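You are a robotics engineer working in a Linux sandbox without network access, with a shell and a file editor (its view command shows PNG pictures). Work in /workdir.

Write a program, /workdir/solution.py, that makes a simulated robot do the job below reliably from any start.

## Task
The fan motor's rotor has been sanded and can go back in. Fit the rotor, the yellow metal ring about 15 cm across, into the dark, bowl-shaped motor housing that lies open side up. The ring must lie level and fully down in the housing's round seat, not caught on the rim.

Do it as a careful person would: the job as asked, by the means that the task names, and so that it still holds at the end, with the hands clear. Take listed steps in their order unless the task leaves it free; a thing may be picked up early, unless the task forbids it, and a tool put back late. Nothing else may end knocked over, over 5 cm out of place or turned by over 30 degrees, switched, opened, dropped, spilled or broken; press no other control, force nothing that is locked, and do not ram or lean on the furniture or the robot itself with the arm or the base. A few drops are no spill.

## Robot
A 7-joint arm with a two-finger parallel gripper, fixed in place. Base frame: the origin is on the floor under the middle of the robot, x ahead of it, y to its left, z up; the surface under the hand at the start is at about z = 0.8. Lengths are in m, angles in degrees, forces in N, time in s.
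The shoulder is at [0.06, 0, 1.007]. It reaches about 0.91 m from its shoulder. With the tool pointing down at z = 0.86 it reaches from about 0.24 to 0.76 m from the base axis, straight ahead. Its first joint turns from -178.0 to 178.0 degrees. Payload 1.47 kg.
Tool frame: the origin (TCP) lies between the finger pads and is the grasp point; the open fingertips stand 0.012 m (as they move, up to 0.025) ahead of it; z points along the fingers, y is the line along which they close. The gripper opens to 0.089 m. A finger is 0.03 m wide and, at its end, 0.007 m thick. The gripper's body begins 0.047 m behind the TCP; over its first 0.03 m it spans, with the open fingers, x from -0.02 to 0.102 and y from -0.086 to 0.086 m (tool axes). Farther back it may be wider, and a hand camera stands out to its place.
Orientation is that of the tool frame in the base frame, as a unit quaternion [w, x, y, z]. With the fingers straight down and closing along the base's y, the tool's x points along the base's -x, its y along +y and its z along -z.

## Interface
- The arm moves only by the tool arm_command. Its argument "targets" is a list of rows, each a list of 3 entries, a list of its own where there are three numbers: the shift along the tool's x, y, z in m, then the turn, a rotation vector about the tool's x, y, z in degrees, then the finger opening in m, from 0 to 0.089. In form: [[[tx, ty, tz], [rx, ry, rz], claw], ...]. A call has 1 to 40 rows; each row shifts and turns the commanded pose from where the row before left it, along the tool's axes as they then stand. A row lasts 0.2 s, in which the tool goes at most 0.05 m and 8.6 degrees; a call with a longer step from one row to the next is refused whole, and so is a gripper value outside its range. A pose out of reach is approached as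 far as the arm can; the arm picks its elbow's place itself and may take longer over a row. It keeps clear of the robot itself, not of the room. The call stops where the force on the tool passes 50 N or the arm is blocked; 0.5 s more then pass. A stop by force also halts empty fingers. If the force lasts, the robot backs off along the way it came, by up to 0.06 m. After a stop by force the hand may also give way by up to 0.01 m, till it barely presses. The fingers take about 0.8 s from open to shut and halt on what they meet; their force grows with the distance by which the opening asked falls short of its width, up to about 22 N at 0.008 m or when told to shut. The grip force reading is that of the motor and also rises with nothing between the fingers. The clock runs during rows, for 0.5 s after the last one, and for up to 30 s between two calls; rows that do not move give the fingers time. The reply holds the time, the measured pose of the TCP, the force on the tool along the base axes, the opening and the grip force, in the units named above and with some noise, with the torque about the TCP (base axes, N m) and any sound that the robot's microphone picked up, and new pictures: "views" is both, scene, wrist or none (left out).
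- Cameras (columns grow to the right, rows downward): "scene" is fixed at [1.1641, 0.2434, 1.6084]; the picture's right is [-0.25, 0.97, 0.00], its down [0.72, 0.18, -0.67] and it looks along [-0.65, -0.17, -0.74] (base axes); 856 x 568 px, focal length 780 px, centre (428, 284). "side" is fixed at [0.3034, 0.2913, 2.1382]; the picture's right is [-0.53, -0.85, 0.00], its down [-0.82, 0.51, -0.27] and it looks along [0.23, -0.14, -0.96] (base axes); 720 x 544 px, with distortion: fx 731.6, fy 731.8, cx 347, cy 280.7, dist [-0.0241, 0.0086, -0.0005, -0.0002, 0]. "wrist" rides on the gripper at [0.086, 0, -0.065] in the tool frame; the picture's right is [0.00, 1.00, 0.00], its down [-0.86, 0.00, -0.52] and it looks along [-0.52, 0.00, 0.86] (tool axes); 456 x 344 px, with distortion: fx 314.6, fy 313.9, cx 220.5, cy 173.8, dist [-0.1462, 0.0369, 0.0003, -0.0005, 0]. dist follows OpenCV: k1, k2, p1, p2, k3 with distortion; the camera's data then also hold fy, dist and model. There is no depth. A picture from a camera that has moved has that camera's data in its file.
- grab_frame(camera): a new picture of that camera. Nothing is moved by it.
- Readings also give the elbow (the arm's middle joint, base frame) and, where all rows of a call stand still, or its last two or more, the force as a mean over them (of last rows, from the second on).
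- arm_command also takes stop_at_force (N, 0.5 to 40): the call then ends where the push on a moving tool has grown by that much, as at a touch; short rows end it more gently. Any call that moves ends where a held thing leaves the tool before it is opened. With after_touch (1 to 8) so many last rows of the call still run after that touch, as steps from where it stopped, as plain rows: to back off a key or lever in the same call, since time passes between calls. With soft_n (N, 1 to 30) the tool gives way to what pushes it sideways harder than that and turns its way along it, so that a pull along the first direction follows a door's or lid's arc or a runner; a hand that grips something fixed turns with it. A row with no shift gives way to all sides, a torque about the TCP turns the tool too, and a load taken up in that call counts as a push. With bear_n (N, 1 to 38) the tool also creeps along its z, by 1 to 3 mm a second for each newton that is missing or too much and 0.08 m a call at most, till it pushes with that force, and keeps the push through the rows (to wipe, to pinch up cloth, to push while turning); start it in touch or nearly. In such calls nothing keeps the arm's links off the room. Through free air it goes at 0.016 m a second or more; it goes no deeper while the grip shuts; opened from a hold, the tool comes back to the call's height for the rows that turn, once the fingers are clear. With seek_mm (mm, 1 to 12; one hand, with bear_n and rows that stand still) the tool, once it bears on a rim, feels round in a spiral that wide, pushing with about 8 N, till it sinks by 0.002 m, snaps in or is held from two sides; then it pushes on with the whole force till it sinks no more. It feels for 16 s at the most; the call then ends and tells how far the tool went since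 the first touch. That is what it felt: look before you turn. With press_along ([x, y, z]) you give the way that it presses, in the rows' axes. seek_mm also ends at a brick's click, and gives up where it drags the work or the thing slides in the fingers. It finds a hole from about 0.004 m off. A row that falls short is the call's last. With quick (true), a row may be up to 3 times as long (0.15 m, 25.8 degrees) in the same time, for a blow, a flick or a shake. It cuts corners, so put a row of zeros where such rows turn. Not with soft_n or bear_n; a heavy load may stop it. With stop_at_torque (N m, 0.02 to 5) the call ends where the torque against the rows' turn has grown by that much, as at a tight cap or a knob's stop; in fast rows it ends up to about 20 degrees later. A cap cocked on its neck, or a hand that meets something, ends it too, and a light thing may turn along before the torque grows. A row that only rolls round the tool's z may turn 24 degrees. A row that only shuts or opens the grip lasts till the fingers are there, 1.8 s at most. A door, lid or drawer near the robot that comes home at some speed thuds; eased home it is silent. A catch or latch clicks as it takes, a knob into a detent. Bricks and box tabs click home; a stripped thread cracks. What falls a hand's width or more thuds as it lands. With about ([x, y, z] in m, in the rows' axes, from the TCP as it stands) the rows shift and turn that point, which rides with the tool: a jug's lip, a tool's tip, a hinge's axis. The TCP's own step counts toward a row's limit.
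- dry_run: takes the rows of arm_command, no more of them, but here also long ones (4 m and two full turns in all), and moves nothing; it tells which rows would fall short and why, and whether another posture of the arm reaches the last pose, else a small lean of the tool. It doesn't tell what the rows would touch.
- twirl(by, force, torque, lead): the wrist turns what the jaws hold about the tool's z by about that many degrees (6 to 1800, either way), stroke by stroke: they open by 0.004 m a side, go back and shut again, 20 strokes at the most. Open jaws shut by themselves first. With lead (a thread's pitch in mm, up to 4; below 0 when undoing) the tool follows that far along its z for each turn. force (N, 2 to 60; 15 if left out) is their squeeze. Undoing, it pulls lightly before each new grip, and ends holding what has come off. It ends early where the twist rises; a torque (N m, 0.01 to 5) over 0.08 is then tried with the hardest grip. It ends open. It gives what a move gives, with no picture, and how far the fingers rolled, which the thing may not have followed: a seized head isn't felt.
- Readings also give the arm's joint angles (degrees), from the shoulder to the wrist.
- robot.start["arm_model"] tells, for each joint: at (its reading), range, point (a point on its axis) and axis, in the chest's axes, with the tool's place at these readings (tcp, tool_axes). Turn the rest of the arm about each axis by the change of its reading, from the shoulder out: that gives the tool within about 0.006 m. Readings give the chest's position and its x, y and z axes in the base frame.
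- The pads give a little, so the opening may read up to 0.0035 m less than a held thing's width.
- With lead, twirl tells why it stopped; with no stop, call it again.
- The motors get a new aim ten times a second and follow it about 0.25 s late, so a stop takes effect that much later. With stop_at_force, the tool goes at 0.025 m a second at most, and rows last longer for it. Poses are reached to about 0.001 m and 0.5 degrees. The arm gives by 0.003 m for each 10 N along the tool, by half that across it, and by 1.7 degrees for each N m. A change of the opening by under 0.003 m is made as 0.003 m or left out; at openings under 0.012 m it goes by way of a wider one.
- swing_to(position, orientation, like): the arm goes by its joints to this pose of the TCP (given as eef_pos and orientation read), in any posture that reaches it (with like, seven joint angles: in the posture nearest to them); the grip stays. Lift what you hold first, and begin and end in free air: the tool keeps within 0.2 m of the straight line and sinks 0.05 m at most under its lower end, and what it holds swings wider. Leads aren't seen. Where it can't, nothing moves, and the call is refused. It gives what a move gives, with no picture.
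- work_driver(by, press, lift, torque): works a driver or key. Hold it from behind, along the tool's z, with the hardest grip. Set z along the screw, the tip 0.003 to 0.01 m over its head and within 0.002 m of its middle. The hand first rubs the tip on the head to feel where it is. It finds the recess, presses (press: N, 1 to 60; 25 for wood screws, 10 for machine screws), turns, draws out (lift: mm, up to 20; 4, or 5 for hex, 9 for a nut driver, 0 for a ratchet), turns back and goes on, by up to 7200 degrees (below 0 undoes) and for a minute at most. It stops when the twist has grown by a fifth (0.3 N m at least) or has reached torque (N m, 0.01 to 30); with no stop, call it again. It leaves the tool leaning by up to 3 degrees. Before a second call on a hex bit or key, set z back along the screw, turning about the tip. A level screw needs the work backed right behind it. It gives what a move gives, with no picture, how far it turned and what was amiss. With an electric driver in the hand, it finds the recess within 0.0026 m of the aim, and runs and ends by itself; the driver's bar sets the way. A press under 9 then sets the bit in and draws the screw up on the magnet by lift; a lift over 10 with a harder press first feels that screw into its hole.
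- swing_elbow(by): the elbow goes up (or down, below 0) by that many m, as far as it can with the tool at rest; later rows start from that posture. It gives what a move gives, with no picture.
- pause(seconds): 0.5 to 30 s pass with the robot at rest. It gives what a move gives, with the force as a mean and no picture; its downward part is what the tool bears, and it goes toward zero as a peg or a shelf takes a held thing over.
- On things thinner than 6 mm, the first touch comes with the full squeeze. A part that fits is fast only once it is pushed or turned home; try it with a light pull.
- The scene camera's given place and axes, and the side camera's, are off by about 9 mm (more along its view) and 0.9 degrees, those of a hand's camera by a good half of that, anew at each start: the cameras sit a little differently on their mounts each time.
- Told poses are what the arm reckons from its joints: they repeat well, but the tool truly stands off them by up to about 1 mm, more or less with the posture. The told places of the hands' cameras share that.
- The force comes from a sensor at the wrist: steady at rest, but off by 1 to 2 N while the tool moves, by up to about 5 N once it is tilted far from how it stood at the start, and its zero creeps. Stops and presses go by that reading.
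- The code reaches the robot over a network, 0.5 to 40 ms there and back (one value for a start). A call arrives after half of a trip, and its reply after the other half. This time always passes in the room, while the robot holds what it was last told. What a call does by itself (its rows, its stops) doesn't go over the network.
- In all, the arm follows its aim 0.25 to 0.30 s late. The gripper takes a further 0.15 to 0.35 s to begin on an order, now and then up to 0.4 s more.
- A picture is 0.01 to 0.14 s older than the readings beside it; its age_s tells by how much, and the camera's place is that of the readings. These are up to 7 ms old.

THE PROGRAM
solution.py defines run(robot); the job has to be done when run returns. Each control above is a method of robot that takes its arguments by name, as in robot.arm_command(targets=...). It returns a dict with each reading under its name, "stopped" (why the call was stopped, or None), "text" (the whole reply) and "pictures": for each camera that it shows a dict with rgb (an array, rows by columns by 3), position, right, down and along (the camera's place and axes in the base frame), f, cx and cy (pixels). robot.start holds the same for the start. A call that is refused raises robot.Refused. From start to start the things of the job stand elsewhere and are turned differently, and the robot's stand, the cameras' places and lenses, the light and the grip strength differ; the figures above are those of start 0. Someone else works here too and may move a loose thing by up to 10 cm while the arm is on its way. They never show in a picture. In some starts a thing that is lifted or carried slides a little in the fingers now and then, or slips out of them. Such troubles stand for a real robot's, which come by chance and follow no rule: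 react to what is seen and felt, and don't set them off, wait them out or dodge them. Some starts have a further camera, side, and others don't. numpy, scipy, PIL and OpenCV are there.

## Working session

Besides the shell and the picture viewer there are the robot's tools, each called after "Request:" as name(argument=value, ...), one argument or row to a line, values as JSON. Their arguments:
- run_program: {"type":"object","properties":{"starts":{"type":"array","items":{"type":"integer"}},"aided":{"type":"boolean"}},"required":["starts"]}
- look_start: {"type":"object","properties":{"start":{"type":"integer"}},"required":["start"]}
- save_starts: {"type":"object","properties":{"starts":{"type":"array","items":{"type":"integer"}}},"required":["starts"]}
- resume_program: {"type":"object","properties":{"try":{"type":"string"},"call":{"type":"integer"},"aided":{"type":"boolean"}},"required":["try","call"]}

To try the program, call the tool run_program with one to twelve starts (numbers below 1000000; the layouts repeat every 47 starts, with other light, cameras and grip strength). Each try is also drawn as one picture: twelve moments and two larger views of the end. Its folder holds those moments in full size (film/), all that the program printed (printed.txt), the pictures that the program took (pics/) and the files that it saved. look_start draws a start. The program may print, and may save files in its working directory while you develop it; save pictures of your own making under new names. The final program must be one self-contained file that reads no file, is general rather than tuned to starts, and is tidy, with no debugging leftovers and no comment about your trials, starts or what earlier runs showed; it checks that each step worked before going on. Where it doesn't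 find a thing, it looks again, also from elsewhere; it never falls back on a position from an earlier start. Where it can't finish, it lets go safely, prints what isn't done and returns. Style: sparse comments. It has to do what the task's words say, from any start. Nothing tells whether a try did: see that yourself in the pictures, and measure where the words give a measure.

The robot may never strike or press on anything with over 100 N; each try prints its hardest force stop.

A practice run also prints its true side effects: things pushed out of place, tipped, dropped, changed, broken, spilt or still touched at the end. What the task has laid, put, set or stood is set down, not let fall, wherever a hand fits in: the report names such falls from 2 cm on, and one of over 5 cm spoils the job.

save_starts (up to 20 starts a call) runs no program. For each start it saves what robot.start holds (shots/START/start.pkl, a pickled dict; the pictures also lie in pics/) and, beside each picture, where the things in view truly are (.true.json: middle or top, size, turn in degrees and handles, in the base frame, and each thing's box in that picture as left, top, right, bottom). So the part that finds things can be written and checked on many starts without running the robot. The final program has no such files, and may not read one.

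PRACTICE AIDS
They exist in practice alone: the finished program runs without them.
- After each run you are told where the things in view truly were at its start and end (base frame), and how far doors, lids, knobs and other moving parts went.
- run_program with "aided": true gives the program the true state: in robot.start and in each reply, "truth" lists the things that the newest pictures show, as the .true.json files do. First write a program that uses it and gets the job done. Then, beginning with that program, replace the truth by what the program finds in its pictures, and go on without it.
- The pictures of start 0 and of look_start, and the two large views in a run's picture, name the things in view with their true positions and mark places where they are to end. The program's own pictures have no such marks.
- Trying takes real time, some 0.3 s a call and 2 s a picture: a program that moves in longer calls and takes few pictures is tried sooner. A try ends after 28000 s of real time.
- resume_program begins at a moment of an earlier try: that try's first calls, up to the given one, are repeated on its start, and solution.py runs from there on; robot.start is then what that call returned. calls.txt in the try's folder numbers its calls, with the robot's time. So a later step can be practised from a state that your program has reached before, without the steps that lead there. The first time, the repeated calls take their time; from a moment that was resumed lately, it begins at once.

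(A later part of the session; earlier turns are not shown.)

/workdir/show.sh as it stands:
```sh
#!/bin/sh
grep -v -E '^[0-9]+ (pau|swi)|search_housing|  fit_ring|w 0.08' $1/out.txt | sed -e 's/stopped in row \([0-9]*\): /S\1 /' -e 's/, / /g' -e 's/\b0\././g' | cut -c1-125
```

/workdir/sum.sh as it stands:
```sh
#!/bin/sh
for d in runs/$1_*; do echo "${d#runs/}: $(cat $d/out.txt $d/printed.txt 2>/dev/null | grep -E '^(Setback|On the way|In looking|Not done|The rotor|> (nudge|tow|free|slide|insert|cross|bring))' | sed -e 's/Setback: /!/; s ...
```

Request:
run_program(
  starts=[125,126,127,128,129,130,131,132,133,134,135,136],
)

```text
start 125: the program ran to its end; ended at 115 s after 65 calls; force stops 0; side effects: none; picture: runs/038_start125/film.png
truly, at the start (base frame, m): rotor ring middle [0.051, -0.787, 0.815], turned 0.0 degrees; rotor seat of the housing top [0.438, -0.576, 0.828], turned 0.0 degrees; steel pipe stand middle [0.125, -0.576, 0.953], turned 0.0 degrees; red nozzle cap middle [0.385, -0.726, 0.939], turned 0.0 degrees; black taped joint middle [0.197, -0.665, 0.809], turned -15.0 degrees; dark motor housing middle [0.438, -0.576, 0.827], turned 0.0 degrees; red combination pliers middle [0.216, -0.693, 0.81], turned -148.0 degrees; old ball bearing middle [0.438, -0.576, 0.816], turned 0.0 degrees; white wire curl middle [0.204, -0.681, 0.804], turned 0.0 degrees; jaw of the red combination pliers middle [0.234, -0.699, 0.81], turned to -0.0 degrees (shut 0.0, open 32.0); tan oil bottle middle [0.385, -0.726, 0.859], turned 0.0 degrees; bare copper offcut middle [0.176, -0.708, 0.804], turned 0.0 degrees; torn cardboard scrap middle [0.194, -0.748, 0.805], turned 0.0 degrees
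truly, at the end (base frame, m): rotor ring middle [0.439, -0.578, 0.84], turned 4.0 degrees; rotor seat of the housing top [0.438, -0.577, 0.828], turned 0.0 degrees; red nozzle cap middle [0.385, -0.726, 0.939], turned 0.0 degrees; tan oil bottle middle [0.385, -0.726, 0.859], turned 0.0 degrees; dark motor housing middle [0.438, -0.577, 0.827], turned 0.0 degrees; steel pipe stand middle [0.125, -0.576, 0.953], turned 0.0 degrees; old ball bearing middle [0.438, -0.577, 0.816], turned 0.0 degrees; red combination pliers middle [0.216, -0.693, 0.81], turned -148.0 degrees; jaw of the red combination pliers middle [0.234, -0.699, 0.81], turned to 0.0 degrees (shut 0.0, open 32.0); black taped joint middle [0.197, -0.665, 0.809], turned -15.0 degrees; white wire curl middle [0.204, -0.681, 0.804], turned 0.0 degrees; blue bottle cap middle [0.485, -0.887, 1.052], turned 0.0 degrees; black stator lead middle [0.365, -0.845, 0.856]; torn cardboard scrap middle [0.194, -0.748, 0.805], turned 0.0 degrees; dark grey water bottle middle [0.485, -0.887, 0.929], turned 0.0 degrees; wound stator middle [0.383, -0.873, 0.872], turned -14.0 degrees
truly, parts that move: jaw of the red combination pliers turns from 0 (shut) to 32 (open) degrees: -0 at the start, -0 to -0 on the way, 0 at the end; jaw of the old red pliers turns from 0 (shut) to 32 (open) degrees: 0 at the start, 0 to 0 on the way, 0 at the end

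start 126: the program ran to its end; ended at 322 s after 177 calls; force stops 0; side effects: none; picture: runs/038_start126/film.png
truly, at the start (base frame, m): rotor ring middle [0.001, -0.787, 0.815], turned 0.0 degrees; rotor seat of the housing top [0.388, -0.576, 0.828], turned 0.0 degrees; steel pipe stand middle [0.075, -0.576, 0.953], turned 0.0 degrees; old dusting brush middle [-0.155, -0.58, 0.806], turned -38.0 degrees; black taped joint middle [0.147, -0.665, 0.809], turned -15.0 degrees; knotted cable stub middle [-0.215, -0.568, 0.804], turned 0.0 degrees; red combination pliers middle [0.166, -0.693, 0.81], turned -148.0 degrees
truly, at the end (base frame, m): rotor ring middle [0.397, -0.594, 0.84], turned -16.0 degrees; rotor seat of the housing top [0.396, -0.593, 0.828], turned 0.0 degrees; red nozzle cap middle [0.335, -0.726, 0.939], turned 0.0 degrees; tan oil bottle middle [0.335, -0.726, 0.859], turned 0.0 degrees; dark motor housing middle [0.396, -0.593, 0.827], turned 0.0 degrees; old ball bearing middle [0.396, -0.593, 0.816], turned 0.0 degrees; steel pipe stand middle [0.075, -0.576, 0.953], turned 0.0 degrees; jaw of the red combination pliers middle [0.184, -0.699, 0.81], turned to 0.0 degrees (shut 0.0, open 32.0); red combination pliers middle [0.166, -0.693, 0.81], turned -148.0 degrees; black taped joint middle [0.147, -0.665, 0.809], turned -15.0 degrees; blue bottle cap middle [0.435, -0.887, 1.052], turned 0.0 degrees; black stator lead middle [0.315, -0.845, 0.856]; torn cardboard scrap middle [0.144, -0.748, 0.805], turned 0.0 degrees; dark grey water bottle middle [0.435, -0.887, 0.929], turned 0.0 degrees; wound stator middle [0.333, -0.873, 0.872], turned -14.0 degrees; white terminal link middle [0.426, -0.831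, 0.801], turned -25.0 degrees
truly, parts that move: jaw of the red combination pliers turns from 0 (shut) to 32 (open) degrees: -0 at the start, -0 to -0 on the way, 0 at the end; jaw of the old red pliers turns from 0 (shut) to 32 (open) degrees: 0 at the start, 0 to 0 on the way, 0 at the end

start 127: the program ran to its end; ended at 116 s after 65 calls; force stops 0; side effects: none; picture: runs/038_start127/film.png
truly, at the start (base frame, m): rotor ring middle [0.787, -0.049, 0.815], turned 90.0 degrees; rotor seat of the housing top [0.576, 0.338, 0.828], turned 90.0 degrees; steel pipe stand middle [0.576, 0.025, 0.953], turned 90.0 degrees
truly, at the end (base frame, m): rotor ring middle [0.578, 0.339, 0.84], turned 92.0 degrees; rotor seat of the housing top [0.577, 0.338, 0.828], turned 90.0 degrees; red nozzle cap middle [0.726, 0.285, 0.939], turned 90.0 degrees; tan oil bottle middle [0.726, 0.285, 0.859], turned 90.0 degrees; dark motor housing middle [0.577, 0.338, 0.827], turned 90.0 degrees; steel pipe stand middle [0.575, 0.025, 0.953], turned 90.0 degrees; old ball bearing middle [0.577, 0.338, 0.816], turned 90.0 degrees; red combination pliers middle [0.693, 0.117, 0.81], turned -58.0 degrees; jaw of the red combination pliers middle [0.699, 0.134, 0.81], turned to 0.0 degrees (shut 0.0, open 32.0); black taped joint middle [0.665, 0.097, 0.809], turned 75.0 degrees; white wire curl middle [0.681, 0.104, 0.804], turned 90.0 degrees; blue bottle cap middle [0.886, 0.385, 1.052], turned 90.0 degrees; black stator lead middle [0.845, 0.265, 0.856]; torn cardboard scrap middle [0.748, 0.094, 0.805], turned 90.0 degrees; dark grey water bottle middle [0.886, 0.385, 0.929], turned 90.0 degrees; wound stator middle [0.873, 0.283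, 0.872], turned 76.0 degrees
truly, parts that move: jaw of the red combination pliers turns from 0 (shut) to 32 (open) degrees: -0 at the start, -0 to -0 on the way, 0 at the end; jaw of the old red pliers turns from 0 (shut) to 32 (open) degrees: 0 at the start, 0 to 0 on the way, 0 at the end

start 128: the program ran to its end; ended at 118 s after 66 calls; force stops 0; side effects: none; picture: runs/038_start128/film.png
truly, at the start (base frame, m): rotor ring middle [0.051, -0.787, 0.815], turned 0.0 degrees; rotor seat of the housing top [0.438, -0.576, 0.828], turned 0.0 degrees; steel pipe stand middle [0.125, -0.576, 0.953], turned 0.0 degrees; dark motor housing middle [0.438, -0.576, 0.827], turned 0.0 degrees; old ball bearing middle [0.438, -0.576, 0.816], turned 0.0 degrees
truly, at the end (base frame, m): rotor ring middle [0.439, -0.579, 0.84], turned 4.0 degrees; rotor seat of the housing top [0.439, -0.578, 0.828], turned 0.0 degrees; red nozzle cap middle [0.385, -0.726, 0.939], turned 0.0 degrees; tan oil bottle middle [0.385, -0.726, 0.859], turned 0.0 degrees; dark motor housing middle [0.439, -0.578, 0.827], turned 0.0 degrees; old ball bearing middle [0.439, -0.578, 0.816], turned 0.0 degrees; steel pipe stand middle [0.125, -0.576, 0.953], turned 0.0 degrees; red combination pliers middle [0.216, -0.693, 0.81], turned -148.0 degrees; jaw of the red combination pliers middle [0.234, -0.699, 0.81], turned to 0.0 degrees (shut 0.0, open 32.0); black taped joint middle [0.197, -0.665, 0.809], turned -15.0 degrees; white wire curl middle [0.204, -0.681, 0.804], turned 0.0 degrees; blue bottle cap middle [0.485, -0.887, 1.052], turned 0.0 degrees; black stator lead middle [0.365, -0.845, 0.856]; torn cardboard scrap middle [0.194,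 -0.748, 0.805], turned 0.0 degrees; dark grey water bottle middle [0.485, -0.887, 0.929], turned 0.0 degrees; wound stator middle [0.383, -0.873, 0.872], turned -14.0 degrees
truly, parts that move: jaw of the red combination pliers turns from 0 (shut) to 32 (open) degrees: -0 at the start, -0 to -0 on the way, 0 at the end; jaw of the old red pliers turns from 0 (shut) to 32 (open) degrees: 0 at the start, 0 to 0 on the way, 0 at the end

start 129: the program ran to its end; ended at 160 s after 93 calls; force stops 0; side effects: none; picture: runs/038_start129/film.png
truly, at the start (base frame, m): rotor ring middle [0.001, -0.787, 0.815], turned 0.0 degrees; rotor seat of the housing top [0.388, -0.576, 0.828], turned 0.0 degrees; knotted cable stub middle [-0.215, -0.568, 0.804], turned 0.0 degrees; old dusting brush middle [-0.155, -0.58, 0.806], turned -38.0 degrees; yellow wire offcut middle [-0.212, -0.59, 0.801], turned 0.0 degrees; steel pipe stand middle [0.075, -0.576, 0.953], turned 0.0 degrees; tangled white offcut middle [-0.196, -0.605, 0.801], turned 0.0 degrees; capacitor lead middle [-0.218, -0.61, 0.806]; old silver capacitor middle [-0.261, -0.619, 0.813], turned -69.0 degrees; capacitor lead middle [-0.215, -0.617, 0.805]; thin green wire middle [-0.354, -0.599, 0.801]; bent green wire middle [-0.376, -0.616, 0.801]; slotted blade screw middle [-0.284, -0.695, 0.817], turned 0.0 degrees
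truly, at the end (base frame, m): rotor ring middle [0.389, -0.58, 0.84], turned 7.0 degrees; rotor seat of the housing top [0.388, -0.579, 0.828], turned 0.0 degrees; red nozzle cap middle [0.335, -0.726, 0.939], turned 0.0 degrees; dark motor housing middle [0.388, -0.579, 0.827], turned 0.0 degrees; tan oil bottle middle [0.335, -0.726, 0.859], turned 0.0 degrees; steel pipe stand middle [0.075, -0.576, 0.953], turned 0.0 degrees; old ball bearing middle [0.388, -0.579, 0.816], turned 0.0 degrees; red combination pliers middle [0.166, -0.693, 0.81], turned -148.0 degrees; jaw of the red combination pliers middle [0.184, -0.699, 0.81], turned to 0.0 degrees (shut 0.0, open 32.0); black taped joint middle [0.147, -0.665, 0.809], turned -15.0 degrees; white wire curl middle [0.154, -0.681, 0.804], turned 0.0 degrees; blue bottle cap middle [0.435, -0.887, 1.052], turned 0.0 degrees; black stator lead middle [0.315, -0.845, 0.856]; torn cardboard scrap middle [0.144, -0.748, 0.805], turned 0.0 degrees; dark grey water bottle middle [0.435, -0.887, 0.929], turned 0.0 degrees; wound stator middle [0.333, -0.873, 0.872], turned -14.0 degrees
truly, parts that move: jaw of the red combination pliers turns from 0 (shut) to 32 (open) degrees: -0 at the start, -0 to -0 on the way, 0 at the end; jaw of the old red pliers turns from 0 (shut) to 32 (open) degrees: 0 at the start, 0 to 0 on the way, 0 at the end

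start 130: the program ran to its end; ended at 1260 s after 575 calls; force stops 1, the hardest at 50 N; side effects: none; picture: runs/038_start130/film.png
truly, at the start (base frame, m): rotor ring middle [0.051, -0.787, 0.815], turned 0.0 degrees; rotor seat of the housing top [0.438, -0.576, 0.828], turned 0.0 degrees; dark motor housing middle [0.438, -0.576, 0.827], turned 0.0 degrees; old ball bearing middle [0.438, -0.576, 0.816], turned 0.0 degrees; steel pipe stand middle [0.125, -0.576, 0.953], turned 0.0 degrees
truly, at the end (base frame, m): rotor ring middle [0.465, -0.606, 0.84], turned -48.0 degrees; rotor seat of the housing top [0.464, -0.606, 0.828], turned -12.0 degrees; red nozzle cap middle [0.385, -0.726, 0.939], turned 0.0 degrees; tan oil bottle middle [0.385, -0.726, 0.859], turned 0.0 degrees; dark motor housing middle [0.464, -0.606, 0.827], turned -12.0 degrees; old ball bearing middle [0.464, -0.606, 0.816], turned -12.0 degrees; steel pipe stand middle [0.125, -0.575, 0.953], turned 0.0 degrees; blue bottle cap middle [0.485, -0.887, 1.052], turned 0.0 degrees; jaw of the red combination pliers middle [0.234, -0.699, 0.81], turned to -0.0 degrees (shut 0.0, open 32.0); red combination pliers middle [0.216, -0.693, 0.81], turned -148.0 degrees; black stator lead middle [0.365, -0.845, 0.856]; black taped joint middle [0.197, -0.665, 0.809], turned -15.0 degrees; dark grey water bottle middle [0.485, -0.887, 0.929], turned 0.0 degrees; wound stator middle [0.383, -0.873, 0.872], turned -14.0 degrees; red stator lead middle [0.352, -0.891, 0.863]; small brass nut middle [0.458, -0.826, 0.802], turned 10.0 degrees
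truly, parts that move: jaw of the red combination pliers turns from 0 (shut) to 32 (open) degrees: -0 at the start, -0 to -0 on the way, -0 at the end; jaw of the old red pliers turns from 0 (shut) to 32 (open) degrees: 0 at the start, 0 to 0 on the way, 0 at the end

start 131: the program ran to its end; ended at 119 s after 65 calls; force stops 0; side effects: none; picture: runs/038_start131/film.png
truly, at the start (base frame, m): rotor ring middle [0.001, -0.787, 0.815], turned 0.0 degrees; rotor seat of the housing top [0.388, -0.576, 0.828], turned 0.0 degrees; dark motor housing middle [0.388, -0.576, 0.827], turned 0.0 degrees; old ball bearing middle [0.388, -0.576, 0.816], turned 0.0 degrees; blue rag middle [0.76, -0.341, 0.801], its own corners [[0.666, -0.459, 0.801], [0.872, -0.436, 0.801], [0.845, -0.228, 0.801], [0.645, -0.253, 0.802]], 96% lying open
truly, at the end (base frame, m): rotor ring middle [0.387, -0.578, 0.84], turned 4.0 degrees; rotor seat of the housing top [0.388, -0.577, 0.828], turned 0.0 degrees; red nozzle cap middle [0.335, -0.726, 0.939], turned 0.0 degrees; dark motor housing middle [0.388, -0.577, 0.827], turned 0.0 degrees; tan oil bottle middle [0.335, -0.726, 0.859], turned 0.0 degrees; steel pipe stand middle [0.075, -0.576, 0.953], turned 0.0 degrees; old ball bearing middle [0.388, -0.577, 0.816], turned 0.0 degrees; red combination pliers middle [0.166, -0.693, 0.81], turned -148.0 degrees; jaw of the red combination pliers middle [0.184, -0.699, 0.81], turned to 0.0 degrees (shut 0.0, open 32.0); black taped joint middle [0.147, -0.665, 0.809], turned -15.0 degrees; white wire curl middle [0.154, -0.681, 0.804], turned 0.0 degrees; blue bottle cap middle [0.435, -0.887, 1.052], turned 0.0 degrees; black stator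 lead middle [0.315, -0.845, 0.856]; torn cardboard scrap middle [0.144, -0.748, 0.805], turned 0.0 degrees; dark grey water bottle middle [0.435, -0.887, 0.929], turned 0.0 degrees; wound stator middle [0.333, -0.873, 0.872], turned -14.0 degrees
truly, parts that move: jaw of the red combination pliers turns from 0 (shut) to 32 (open) degrees: -0 at the start, -0 to -0 on the way, 0 at the end; jaw of the old red pliers turns from 0 (shut) to 32 (open) degrees: 0 at the start, 0 to 0 on the way, 0 at the end

start 132: the program ran to its end; ended at 719 s after 485 calls; force stops 0; side effects: none; picture: runs/038_start132/film.png
truly, at the start (base frame, m): rotor ring middle [0.051, -0.787, 0.815], turned 0.0 degrees; rotor seat of the housing top [0.438, -0.576, 0.828], turned 0.0 degrees; steel pipe stand middle [0.125, -0.576, 0.953], turned 0.0 degrees; old dusting brush middle [-0.105, -0.58, 0.806], turned -38.0 degrees; knotted cable stub middle [-0.165, -0.568, 0.804], turned 0.0 degrees; yellow wire offcut middle [-0.162, -0.59, 0.801], turned 0.0 degrees; tangled white offcut middle [-0.146, -0.605, 0.801], turned 0.0 degrees; capacitor lead middle [-0.168, -0.61, 0.806]; capacitor lead middle [-0.165, -0.617, 0.805]; old silver capacitor middle [-0.211, -0.619, 0.813], turned -69.0 degrees; torn foil wrapper middle [-0.092, -0.716, 0.813], its own corners [[-0.104, -0.757, 0.82], [-0.053, -0.733, 0.806], [-0.08, -0.676, 0.804], [-0.131, -0.7, 0.816]], 100% lying open; thin green wire middle [-0.304, -0.599, 0.801]; small hub screw middle [-0.187, -0.756, 0.863], turned 0.0 degrees; slotted blade screw middle [-0.234, -0.695, 0.817], turned 0.0 degrees; slotted blade screw middle [-0.109, -0.755, 0.817], turned 0.0 degrees; black taped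 joint middle [0.197, -0.665, 0.809], turned -15.0 degrees
truly, at the end (base frame, m): rotor ring middle [0.428, -0.576, 0.84], turned -3.0 degrees; rotor seat of the housing top [0.428, -0.574, 0.828], turned -7.0 degrees; red nozzle cap middle [0.385, -0.726, 0.939], turned 0.0 degrees; steel pipe stand middle [0.125, -0.576, 0.953], turned 0.0 degrees; dark motor housing middle [0.428, -0.574, 0.827], turned -7.0 degrees; tan oil bottle middle [0.385, -0.726, 0.859], turned 0.0 degrees; old ball bearing middle [0.428, -0.574, 0.816], turned -7.0 degrees; red combination pliers middle [0.216, -0.693, 0.81], turned -148.0 degrees; jaw of the red combination pliers middle [0.234, -0.699, 0.81], turned to 0.0 degrees (shut 0.0, open 32.0); black taped joint middle [0.197, -0.665, 0.809], turned -15.0 degrees; white wire curl middle [0.204, -0.681, 0.804], turned 0.0 degrees; black stator lead middle [0.365, -0.845, 0.856]; blue bottle cap middle [0.485, -0.887, 1.052], turned 0.0 degrees; torn cardboard scrap middle [0.194, -0.748, 0.805], turned 0.0 degrees; wound stator middle [0.383, -0.873, 0.872], turned -14.0 degrees; dark grey water bottle middle [0.485, -0.887, 0.929], turned 0.0 degrees
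truly, parts that move: jaw of the red combination pliers turns from 0 (shut) to 32 (open) degrees: -0 at the start, -0 to -0 on the way, 0 at the end; jaw of the old red pliers turns from 0 (shut) to 32 (open) degrees: 0 at the start, 0 to 0 on the way, 0 at the end

start 133: the program ran to its end; ended at 115 s after 65 calls; force stops 0; side effects: none; picture: runs/038_start133/film.png
truly, at the start (base frame, m): rotor ring middle [0.001, -0.787, 0.815], turned 0.0 degrees; rotor seat of the housing top [0.388, -0.576, 0.828], turned 0.0 degrees; steel pipe stand middle [0.075, -0.576, 0.953], turned 0.0 degrees; dark motor housing middle [0.388, -0.576, 0.827], turned 0.0 degrees; old ball bearing middle [0.388, -0.576, 0.816], turned 0.0 degrees
truly, at the end (base frame, m): rotor ring middle [0.388, -0.58, 0.84], turned 8.0 degrees; rotor seat of the housing top [0.388, -0.578, 0.828], turned 0.0 degrees; red nozzle cap middle [0.335, -0.726, 0.939], turned 0.0 degrees; dark motor housing middle [0.388, -0.578, 0.827], turned 0.0 degrees; tan oil bottle middle [0.335, -0.726, 0.859], turned 0.0 degrees; steel pipe stand middle [0.075, -0.576, 0.953], turned 0.0 degrees; old ball bearing middle [0.388, -0.578, 0.816], turned 0.0 degrees; red combination pliers middle [0.166, -0.693, 0.81], turned -148.0 degrees; jaw of the red combination pliers middle [0.184, -0.699, 0.81], turned to -0.0 degrees (shut 0.0, open 32.0); black taped joint middle [0.147, -0.665, 0.809], turned -15.0 degrees; white wire curl middle [0.154, -0.681, 0.804], turned 0.0 degrees; blue bottle cap middle [0.435, -0.887, 1.052], turned 0.0 degrees; black stator lead middle [0.315, -0.845, 0.856]; torn cardboard scrap middle [0.144, -0.748, 0.805], turned 0.0 degrees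; dark grey water bottle middle [0.435, -0.887, 0.929], turned 0.0 degrees; wound stator middle [0.333, -0.873, 0.872], turned -14.0 degrees
truly, parts that move: jaw of the red combination pliers turns from 0 (shut) to 32 (open) degrees: -0 at the start, -0 to -0 on the way, -0 at the end; jaw of the old red pliers turns from 0 (shut) to 32 (open) degrees: 0 at the start, 0 to 0 on the way, 0 at the end

start 134: the program ran to its end; ended at 116 s after 65 calls; force stops 0; side effects: none; picture: runs/038_start134/film.png
truly, at the start (base frame, m): rotor ring middle [0.001, -0.787, 0.815], turned 0.0 degrees; rotor seat of the housing top [0.388, -0.576, 0.828], turned 0.0 degrees; steel pipe stand middle [0.075, -0.576, 0.953], turned 0.0 degrees; dark motor housing middle [0.388, -0.576, 0.827], turned 0.0 degrees; old ball bearing middle [0.388, -0.576, 0.816], turned 0.0 degrees
truly, at the end (base frame, m): rotor ring middle [0.387, -0.577, 0.84], turned 4.0 degrees; rotor seat of the housing top [0.387, -0.576, 0.828], turned 0.0 degrees; red nozzle cap middle [0.335, -0.726, 0.939], turned 0.0 degrees; dark motor housing middle [0.387, -0.576, 0.827], turned 0.0 degrees; tan oil bottle middle [0.335, -0.726, 0.859], turned 0.0 degrees; steel pipe stand middle [0.075, -0.576, 0.953], turned 0.0 degrees; old ball bearing middle [0.387, -0.576, 0.816], turned 0.0 degrees; red combination pliers middle [0.166, -0.693, 0.81], turned -148.0 degrees; jaw of the red combination pliers middle [0.184, -0.699, 0.81], turned to 0.0 degrees (shut 0.0, open 32.0); black taped joint middle [0.147, -0.665, 0.809], turned -15.0 degrees; white wire curl middle [0.154, -0.681, 0.804], turned 0.0 degrees; blue bottle cap middle [0.435, -0.887, 1.052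], turned 0.0 degrees; black stator lead middle [0.315, -0.845, 0.856]; torn cardboard scrap middle [0.144, -0.748, 0.805], turned 0.0 degrees; dark grey water bottle middle [0.435, -0.887, 0.929], turned 0.0 degrees; wound stator middle [0.333, -0.873, 0.872], turned -14.0 degrees
truly, parts that move: jaw of the red combination pliers turns from 0 (shut) to 32 (open) degrees: -0 at the start, -0 to -0 on the way, 0 at the end; jaw of the old red pliers turns from 0 (shut) to 32 (open) degrees: 0 at the start, 0 to 0 on the way, 0 at the end

start 135: the program ran to its end; ended at 118 s after 65 calls; force stops 0; side effects: none; picture: runs/038_start135/film.png
truly, at the start (base frame, m): rotor ring middle [0.001, -0.787, 0.815], turned 0.0 degrees; rotor seat of the housing top [0.388, -0.576, 0.828], turned 0.0 degrees; steel pipe stand middle [0.075, -0.576, 0.953], turned 0.0 degrees; old dusting brush middle [-0.155, -0.58, 0.806], turned -38.0 degrees; knotted cable stub middle [-0.215, -0.568, 0.804], turned 0.0 degrees; yellow wire offcut middle [-0.212, -0.59, 0.801], turned 0.0 degrees; capacitor lead middle [-0.218, -0.61, 0.806]; capacitor lead middle [-0.215, -0.617, 0.805]; black taped joint middle [0.147, -0.665, 0.809], turned -15.0 degrees; old silver capacitor middle [-0.261, -0.619, 0.813], turned -69.0 degrees
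truly, at the end (base frame, m): rotor ring middle [0.389, -0.579, 0.84], turned 8.0 degrees; rotor seat of the housing top [0.388, -0.578, 0.828], turned 0.0 degrees; red nozzle cap middle [0.335, -0.726, 0.939], turned 0.0 degrees; dark motor housing middle [0.388, -0.578, 0.827], turned 0.0 degrees; tan oil bottle middle [0.335, -0.726, 0.859], turned 0.0 degrees; steel pipe stand middle [0.075, -0.576, 0.953], turned 0.0 degrees; old ball bearing middle [0.388, -0.578, 0.816], turned 0.0 degrees; red combination pliers middle [0.166, -0.693, 0.81], turned -148.0 degrees; jaw of the red combination pliers middle [0.184, -0.699, 0.81], turned to -0.0 degrees (shut 0.0, open 32.0); black taped joint middle [0.147, -0.665, 0.809], turned -15.0 degrees; blue bottle cap middle [0.435, -0.887, 1.052], turned 0.0 degrees; black stator lead middle [0.315, -0.845, 0.856]; torn cardboard scrap middle [0.144, -0.748, 0.805], turned 0.0 degrees; dark grey water bottle middle [0.435, -0.887, 0.929], turned 0.0 degrees; wound stator middle [0.333, -0.873, 0.872], turned -14.0 degrees; red stator lead middle [0.302, -0.891, 0.863]
truly, parts that move: jaw of the red combination pliers turns from 0 (shut) to 32 (open) degrees: -0 at the start, -0 to -0 on the way, -0 at the end; jaw of the old red pliers turns from 0 (shut) to 32 (open) degrees: 0 at the start, 0 to 0 on the way, 0 at the end

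start 136: the program ran to its end; ended at 148 s after 82 calls; force stops 0; side effects: none; picture: runs/038_start136/film.png
truly, at the start (base frame, m): rotor ring middle [0.001, -0.787, 0.815], turned 0.0 degrees; rotor seat of the housing top [0.388, -0.576, 0.828], turned 0.0 degrees; knotted cable stub middle [-0.215, -0.568, 0.804], turned 0.0 degrees; old dusting brush middle [-0.155, -0.58, 0.806], turned -38.0 degrees; yellow wire offcut middle [-0.212, -0.59, 0.801], turned 0.0 degrees; tangled white offcut middle [-0.196, -0.605, 0.801], turned 0.0 degrees; capacitor lead middle [-0.218, -0.61, 0.806]; capacitor lead middle [-0.215, -0.617, 0.805]; old silver capacitor middle [-0.261, -0.619, 0.813], turned -69.0 degrees; steel pipe stand middle [0.075, -0.576, 0.953], turned 0.0 degrees; thin green wire middle [-0.354, -0.599, 0.801]; slotted blade screw middle [-0.284, -0.695, 0.817], turned 0.0 degrees; torn foil wrapper middle [-0.142, -0.716, 0.813], its own corners [[-0.154, -0.757, 0.82], [-0.103, -0.733, 0.806], [-0.13, -0.676, 0.804], [-0.181, -0.7, 0.816]], 100% lying open; bent green wire middle [-0.376, -0.616, 0.801]; slotted blade screw middle [-0.311, -0.713, 0.817], turned 0.0 degrees; round hub plate middle [-0.247, -0.778, 0.863], turned 0.0 degrees
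truly, at the end (base frame, m): rotor ring middle [0.389, -0.579, 0.84], turned -2.0 degrees; rotor seat of the housing top [0.389, -0.578, 0.828], turned 0.0 degrees; red nozzle cap middle [0.335, -0.726, 0.939], turned 0.0 degrees; dark motor housing middle [0.389, -0.578, 0.827], turned 0.0 degrees; tan oil bottle middle [0.335, -0.726, 0.859], turned 0.0 degrees; steel pipe stand middle [0.075, -0.576, 0.953], turned 0.0 degrees; old ball bearing middle [0.389, -0.578, 0.816], turned 0.0 degrees; red combination pliers middle [0.166, -0.693, 0.81], turned -148.0 degrees; jaw of the red combination pliers middle [0.184, -0.699, 0.81], turned to 0.0 degrees (shut 0.0, open 32.0); black taped joint middle [0.147, -0.665, 0.809], turned -15.0 degrees; white wire curl middle [0.154, -0.681, 0.804], turned 0.0 degrees; blue bottle cap middle [0.435, -0.887, 1.052], turned 0.0 degrees; black stator lead middle [0.315, -0.845, 0.856]; torn cardboard scrap middle [0.144, -0.748, 0.805], turned 0.0 degrees; dark grey water bottle middle [0.435, -0.887, 0.929], turned 0.0 degrees; wound stator middle [0.333, -0.873, 0.872], turned -14.0 degrees
truly, parts that move: jaw of the red combination pliers turns from 0 (shut) to 32 (open) degrees: -0 at the start, -0 to -0 on the way, 0 at the end; jaw of the old red pliers turns from 0 (shut) to 32 (open) degrees: 0 at the start, 0 to 0 on the way, 0 at the end
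```

```bash
cd /workdir; ./sum.sh 038; for d in runs/038*; do grep -A12 '> tow' $d/out.txt | grep search_hub; done
```

```text
038_start125: bring cross insert OK 
038_start126: bring !slid in. bring !slid in. tow !slipped out of. tow !slipped out of. !is no longer where it was seen. tow slide insert OK 
038_start127: bring cross insert OK 
038_start128: bring cross insert OK 
038_start129: bring cross !slid in. slide insert OK 
038_start130: bring !slid in. bring !slid in. tow !the housing is no longer where it was seen. tow !slipped out of. tow !the housing is no longer where it was seen. tow !the housing is no longer where it was seen. tow !slipped out of. tow !the housing is no longer where it was seen. tow !slipped out of. tow !the housing is no longer where it was seen. tow !the housing is no longer where it was seen. tow !the housing is no longer where it was seen. tow !the housing is no longer where it was seen. tow !the housing is no longer where it was seen. tow !slipped out of. tow !the housing is no longer where it was seen. tow !the housing is no longer where it was seen. tow !the housing is no longer where it was seen. tow !slipped out of. tow slide insert OK 
038_start131: bring cross insert OK 
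038_start132: bring !slipped out of. cross !slipped out of. !is no longer where it was seen. cross insert nudge free !slipped out of. nudge !the fingers did not close on the ring's core. nudge free !slipped out of. nudge free nudge free nudge free nudge free free free slide insert OK 
038_start133: bring cross insert OK 
038_start134: bring cross insert OK 
038_start135: bring cross insert OK 
038_start136: bring !slid in. cross insert OK 
   search_hub ([ 0.3947 -0.5869  0.855 ] 0.418) 0.2s
   search_hub ([ 0.438  -0.5785  0.855 ] 0.228) 0.1s
   search_hub ([ 0.4554 -0.5607  0.855 ] 0.230) 1.5s
   search_hub ([ 0.4374 -0.5785  0.855 ] 0.248) 0.1s
   search_hub ([ 0.4558 -0.5605  0.855 ] 0.254) 1.4s
   search_hub ([ 0.4376 -0.5786  0.855 ] 0.256) 0.2s
   search_hub ([ 0.4376 -0.5786  0.855 ] 0.256) 1.4s
   search_hub ([ 0.4378 -0.5786  0.855 ] 0.241) 0.2s
   search_hub ([ 0.4378 -0.5786  0.855 ] 0.241) 1.4s
   search_hub ([ 0.437  -0.5782  0.855 ] 0.265) 0.2s
   search_hub ([ 0.4547 -0.5593  0.855 ] 0.267) 1.5s
   search_hub ([ 0.4428 -0.5804  0.855 ] 0.226) 0.2s
   search_hub ([ 0.4447 -0.5622  0.855 ] 0.237) 1.5s
   search_hub ([ 0.4376 -0.5785  0.855 ] 0.247) 0.2s
   search_hub ([ 0.4376 -0.5785  0.855 ] 0.247) 1.8s
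   search_hub ([ 0.4378 -0.5781  0.855 ] 0.257) 0.2s
   search_hub ([ 0.4378 -0.5781  0.855 ] 0.257) 1.6s
   search_hub ([ 0.4375 -0.5786  0.855 ] 0.243) 0.2s
   search_hub ([ 0.4375 -0.5786  0.855 ] 0.243) 1.5s
   search_hub ([ 0.4382 -0.5786  0.855 ] 0.244) 0.2s
   search_hub ([ 0.4382 -0.5786  0.855 ] 0.244) 1.7s
   search_hub ([ 0.4377 -0.5787  0.855 ] 0.258) 0.2s
   search_hub ([ 0.4377 -0.5787  0.855 ] 0.258) 1.8s
   search_hub ([ 0.4376 -0.5785  0.855 ] 0.250) 0.2s
   search_hub ([ 0.4376 -0.5785  0.855 ] 0.250) 1.4s
   search_hub ([ 0.4599 -0.6043  0.855 ] 0.495) 0.2s
```

```bash
cd /workdir && ./show.sh runs/038_start130 | grep -B2 -E '! tow the ring slipped' | cut -c1-100 | head -16; ./show.sh runs/038_start130 | grep -B4 -A3 -E '50 N|F \[.* [345][0-9]\.[0-9]\]' | cut -c1-125|head -12; echo; ./show.sh runs/038_start126 | grep -B3 -E '! tow the ring slipped' | cut -c1-100; echo; ./show.sh runs/038_start132 | grep -B6 -A9 -m1 '> insert' | cut -c1-110;  ./show.sh runs/038_start132 | grep -E '^> (pick|nudge)|search_hub' | sed -n '12,50p' | cut -c1-60 | paste - - 
```

```text
100 arm 206.3 [.3573 -.4529 .891] F [.5 -1.1 -5.5] T [-.08 -.09 .04] w .0149 J3 24 
101 arm 208.0 [.3845 -.4948 .9008] F [.7 -1.3 .5] T [.19 .12 .03] w .0 J3 17 S7 the held thing left 
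! tow the ring slipped out of the fingers
--
175 arm 370.8 [.2648 -.3125 .8379] F [-1.3 .9 .7] T [.06 -.07 -.16] w .0152 J3 -6 
176 arm 377.8 [.3083 -.3791 .8491] F [-.6 -1.0 .4] T [.14 -.1 -.02] w .0 J3 -4 S34 the held thing le
! tow the ring slipped out of the fingers
--
226 arm 488.9 [.3522 -.4446 .8604] F [.7 .0 -2.5] T [.23 -.06 -.12] w .0096 J3 8 
227 arm 490.3 [.3574 -.4537 .8902] F [.5 -1.2 .6] T [.2 .09 .05] w .0 J3 8 S5 the held thing left th
! tow the ring slipped out of the fingers
--
390 arm 870.0 [.3575 -.4539 .8896] F [.2 -1.7 -5.5] T [.0 -.07 .08] w .0149 J3 14 
391 arm 871.6 [.3785 -.4856 .8981] F [.4 -1.8 .1] T [.23 .07 .08] w .0 J3 12 S6 the held thing left 
! tow the ring slipped out of the fingers
--

67 arm 119.8 [-.0237 -.7179 .8343] F [.2 -.8 -6.1] T [.49 .12 .02] w .0148 J3 -5 
68 arm 126.1 [-.0869 -.7159 .8641] F [-.1 -.5 -6.4] T [.09 .33 -.02] w .0148 J3 -2 
69 arm 131.0 [-.0447 -.4531 .864] F [-.8 -.4 -.4] T [.05 -.11 .01] w .0 J3 4 S20 the held thing left
! tow the ring slipped out of the fingers
--
> tow ()
88 arm 163.7 [-.0112 -.3848 .8368] F [-.4 -.5 -3.5] T [.22 -.08 -.01] w .0148 J3 1 
89 arm 168.3 [-.0515 -.3804 .8536] F [-.3 -1.2 .1] T [.15 -.07 -.02] w .0 J3 -2 S21 the held thing l
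! tow the ring slipped out of the fingers

88 arm 156.7 [.2953 -.3633 .893] F [-.3 -.2 -5.5] T [.37 .19 .0] w .0149 J3 7 
89 arm 158.0 [.3092 -.3835 .8933] F [-.3 -.1 -5.8] T [.35 .18 .0] w .0149 J3 7 
90 arm 160.5 [.3662 -.4732 .8932] F [.1 .0 -5.4] T [.33 .24 -.01] w .0149 J3 5 
91 arm 162.1 [.3844 -.5002 .8925] F [.2 -.2 -5.7] T [.38 .25 .0] w .0155 J3 7 
93 pic wrist
   search_hub ([ .4323 -.5746  .855 ] .642) .2s
> insert (-.002)
94 arm 165.2 [.3973 -.5196 .8842] F [-.2 .0 -5.7] T [.33 .2 .0] w .0155 J3 7 
95 arm 167.4 [.3982 -.5215 .8834] F [.0 .0 -5.7] T [.31 .21 .0] w .0155 J3 6 
96 arm 168.4 [.3981 -.5223 .8814] F [-.1 1.3 -5.5] T [.34 .25 .03] w .0155 J3 6 
97 arm 170.2 [.3975 -.5218 .8788] F [.6 .1 -4.7] T [.23 .25 .04] w .0155 J3 6 S7 the force on the tool changed
98 arm 171.5 [.3981 -.5226 .8786] F [1.4 1.5 -3.2] T [.24 .11 .03] w .0161 J3 6 
99 arm 173.6 [.3982 -.5227 .8787] F [.3 -.1 1.7] T [.03 .08 .0] w .0195 J3 6 
100 arm 174.9 [.3979 -.5225 .893] F [.2 -.3 .2] T [.04 .03 .0] w .0195 J3 6 
> let_go ()
101 arm 176.0 [.3979 -.5225 .8927] F [.2 -.3 .1] T [.03 .04 .0] w .0295 J3 6 
> pick (Ring([ .4313 -.5754  .8443] t6.7) . -.002)	   search_hub ([ .4204 -.5765  .855 ] .676) .2s
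> nudge (Ring([ .4171 -.5747  .8446] t6.5))	   search_hub ([ .4202 -.5767  .855 ] .673) .2s
> pick (Ring([ .4168 -.5746  .8448] t7.0) . -.002)	   search_hub ([ .4216 -.578   .855 ] .677) .2s
> nudge (Ring([ .4188 -.576   .844 ] t6.7))	   search_hub ([ .4218 -.5782  .855 ] .677) .2s
> pick (Ring([ .4186 -.5761  .8444] t6.8) . -.002)	   search_hub ([ .4312 -.5746  .855 ] .678) .3s
> nudge (Ring([ .4282 -.5724  .8449] t7.0))	   search_hub ([ .4313 -.5746  .855 ] .675) .2s
> pick (Ring([ .4281 -.5722  .8443] t6.7) . -.002)	   search_hub ([ .4252 -.5721  .855 ] .674) .2s
> nudge (Ring([ .4218 -.5696  .845 ] t6.9))	   search_hub ([ .4251 -.5718  .855 ] .674) .3s
> pick (Ring([ .4223 -.5695  .844 ] t6.7) . -.002)	   search_hub ([ .4218 -.5612  .855 ] .665) .2s
> nudge (Ring([ .4189 -.5586  .8444] t6.5))	   search_hub ([ .4216 -.5611  .855 ] .682) .2s
> pick (Ring([ .4187 -.5587  .8443] t6.7) . -.002)	   search_hub ([ .419  -.5663  .855 ] .676) .2s
> nudge (Ring([ .4161 -.5634  .8443] t6.5))	   search_hub ([ .4191 -.5659  .855 ] .677) .3s
> pick (Ring([ .416  -.5634  .8444] t6.7) . -.002)	   search_hub ([ .4172 -.566   .855 ] .671) .3s
> pick (Ring([ .4141 -.5619  .8447] t8.2) . -.002)	   search_hub ([ .4288 -.5744  .855 ] .682) .2s
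> pick (Ring([ .4198 -.5621  .8465] t24.6) . -.002)	   search_hub ([ .4259 -.5716  .855 ] .351) .2s
> pick (Ring([ .3982 -.5267  .8647] t0.4) . .003)	   search_hub ([ .4246 -.5709  .855 ] .642) .2s
   search_hub ([ .4246 -.5744  .855 ] .671) .3s	
```

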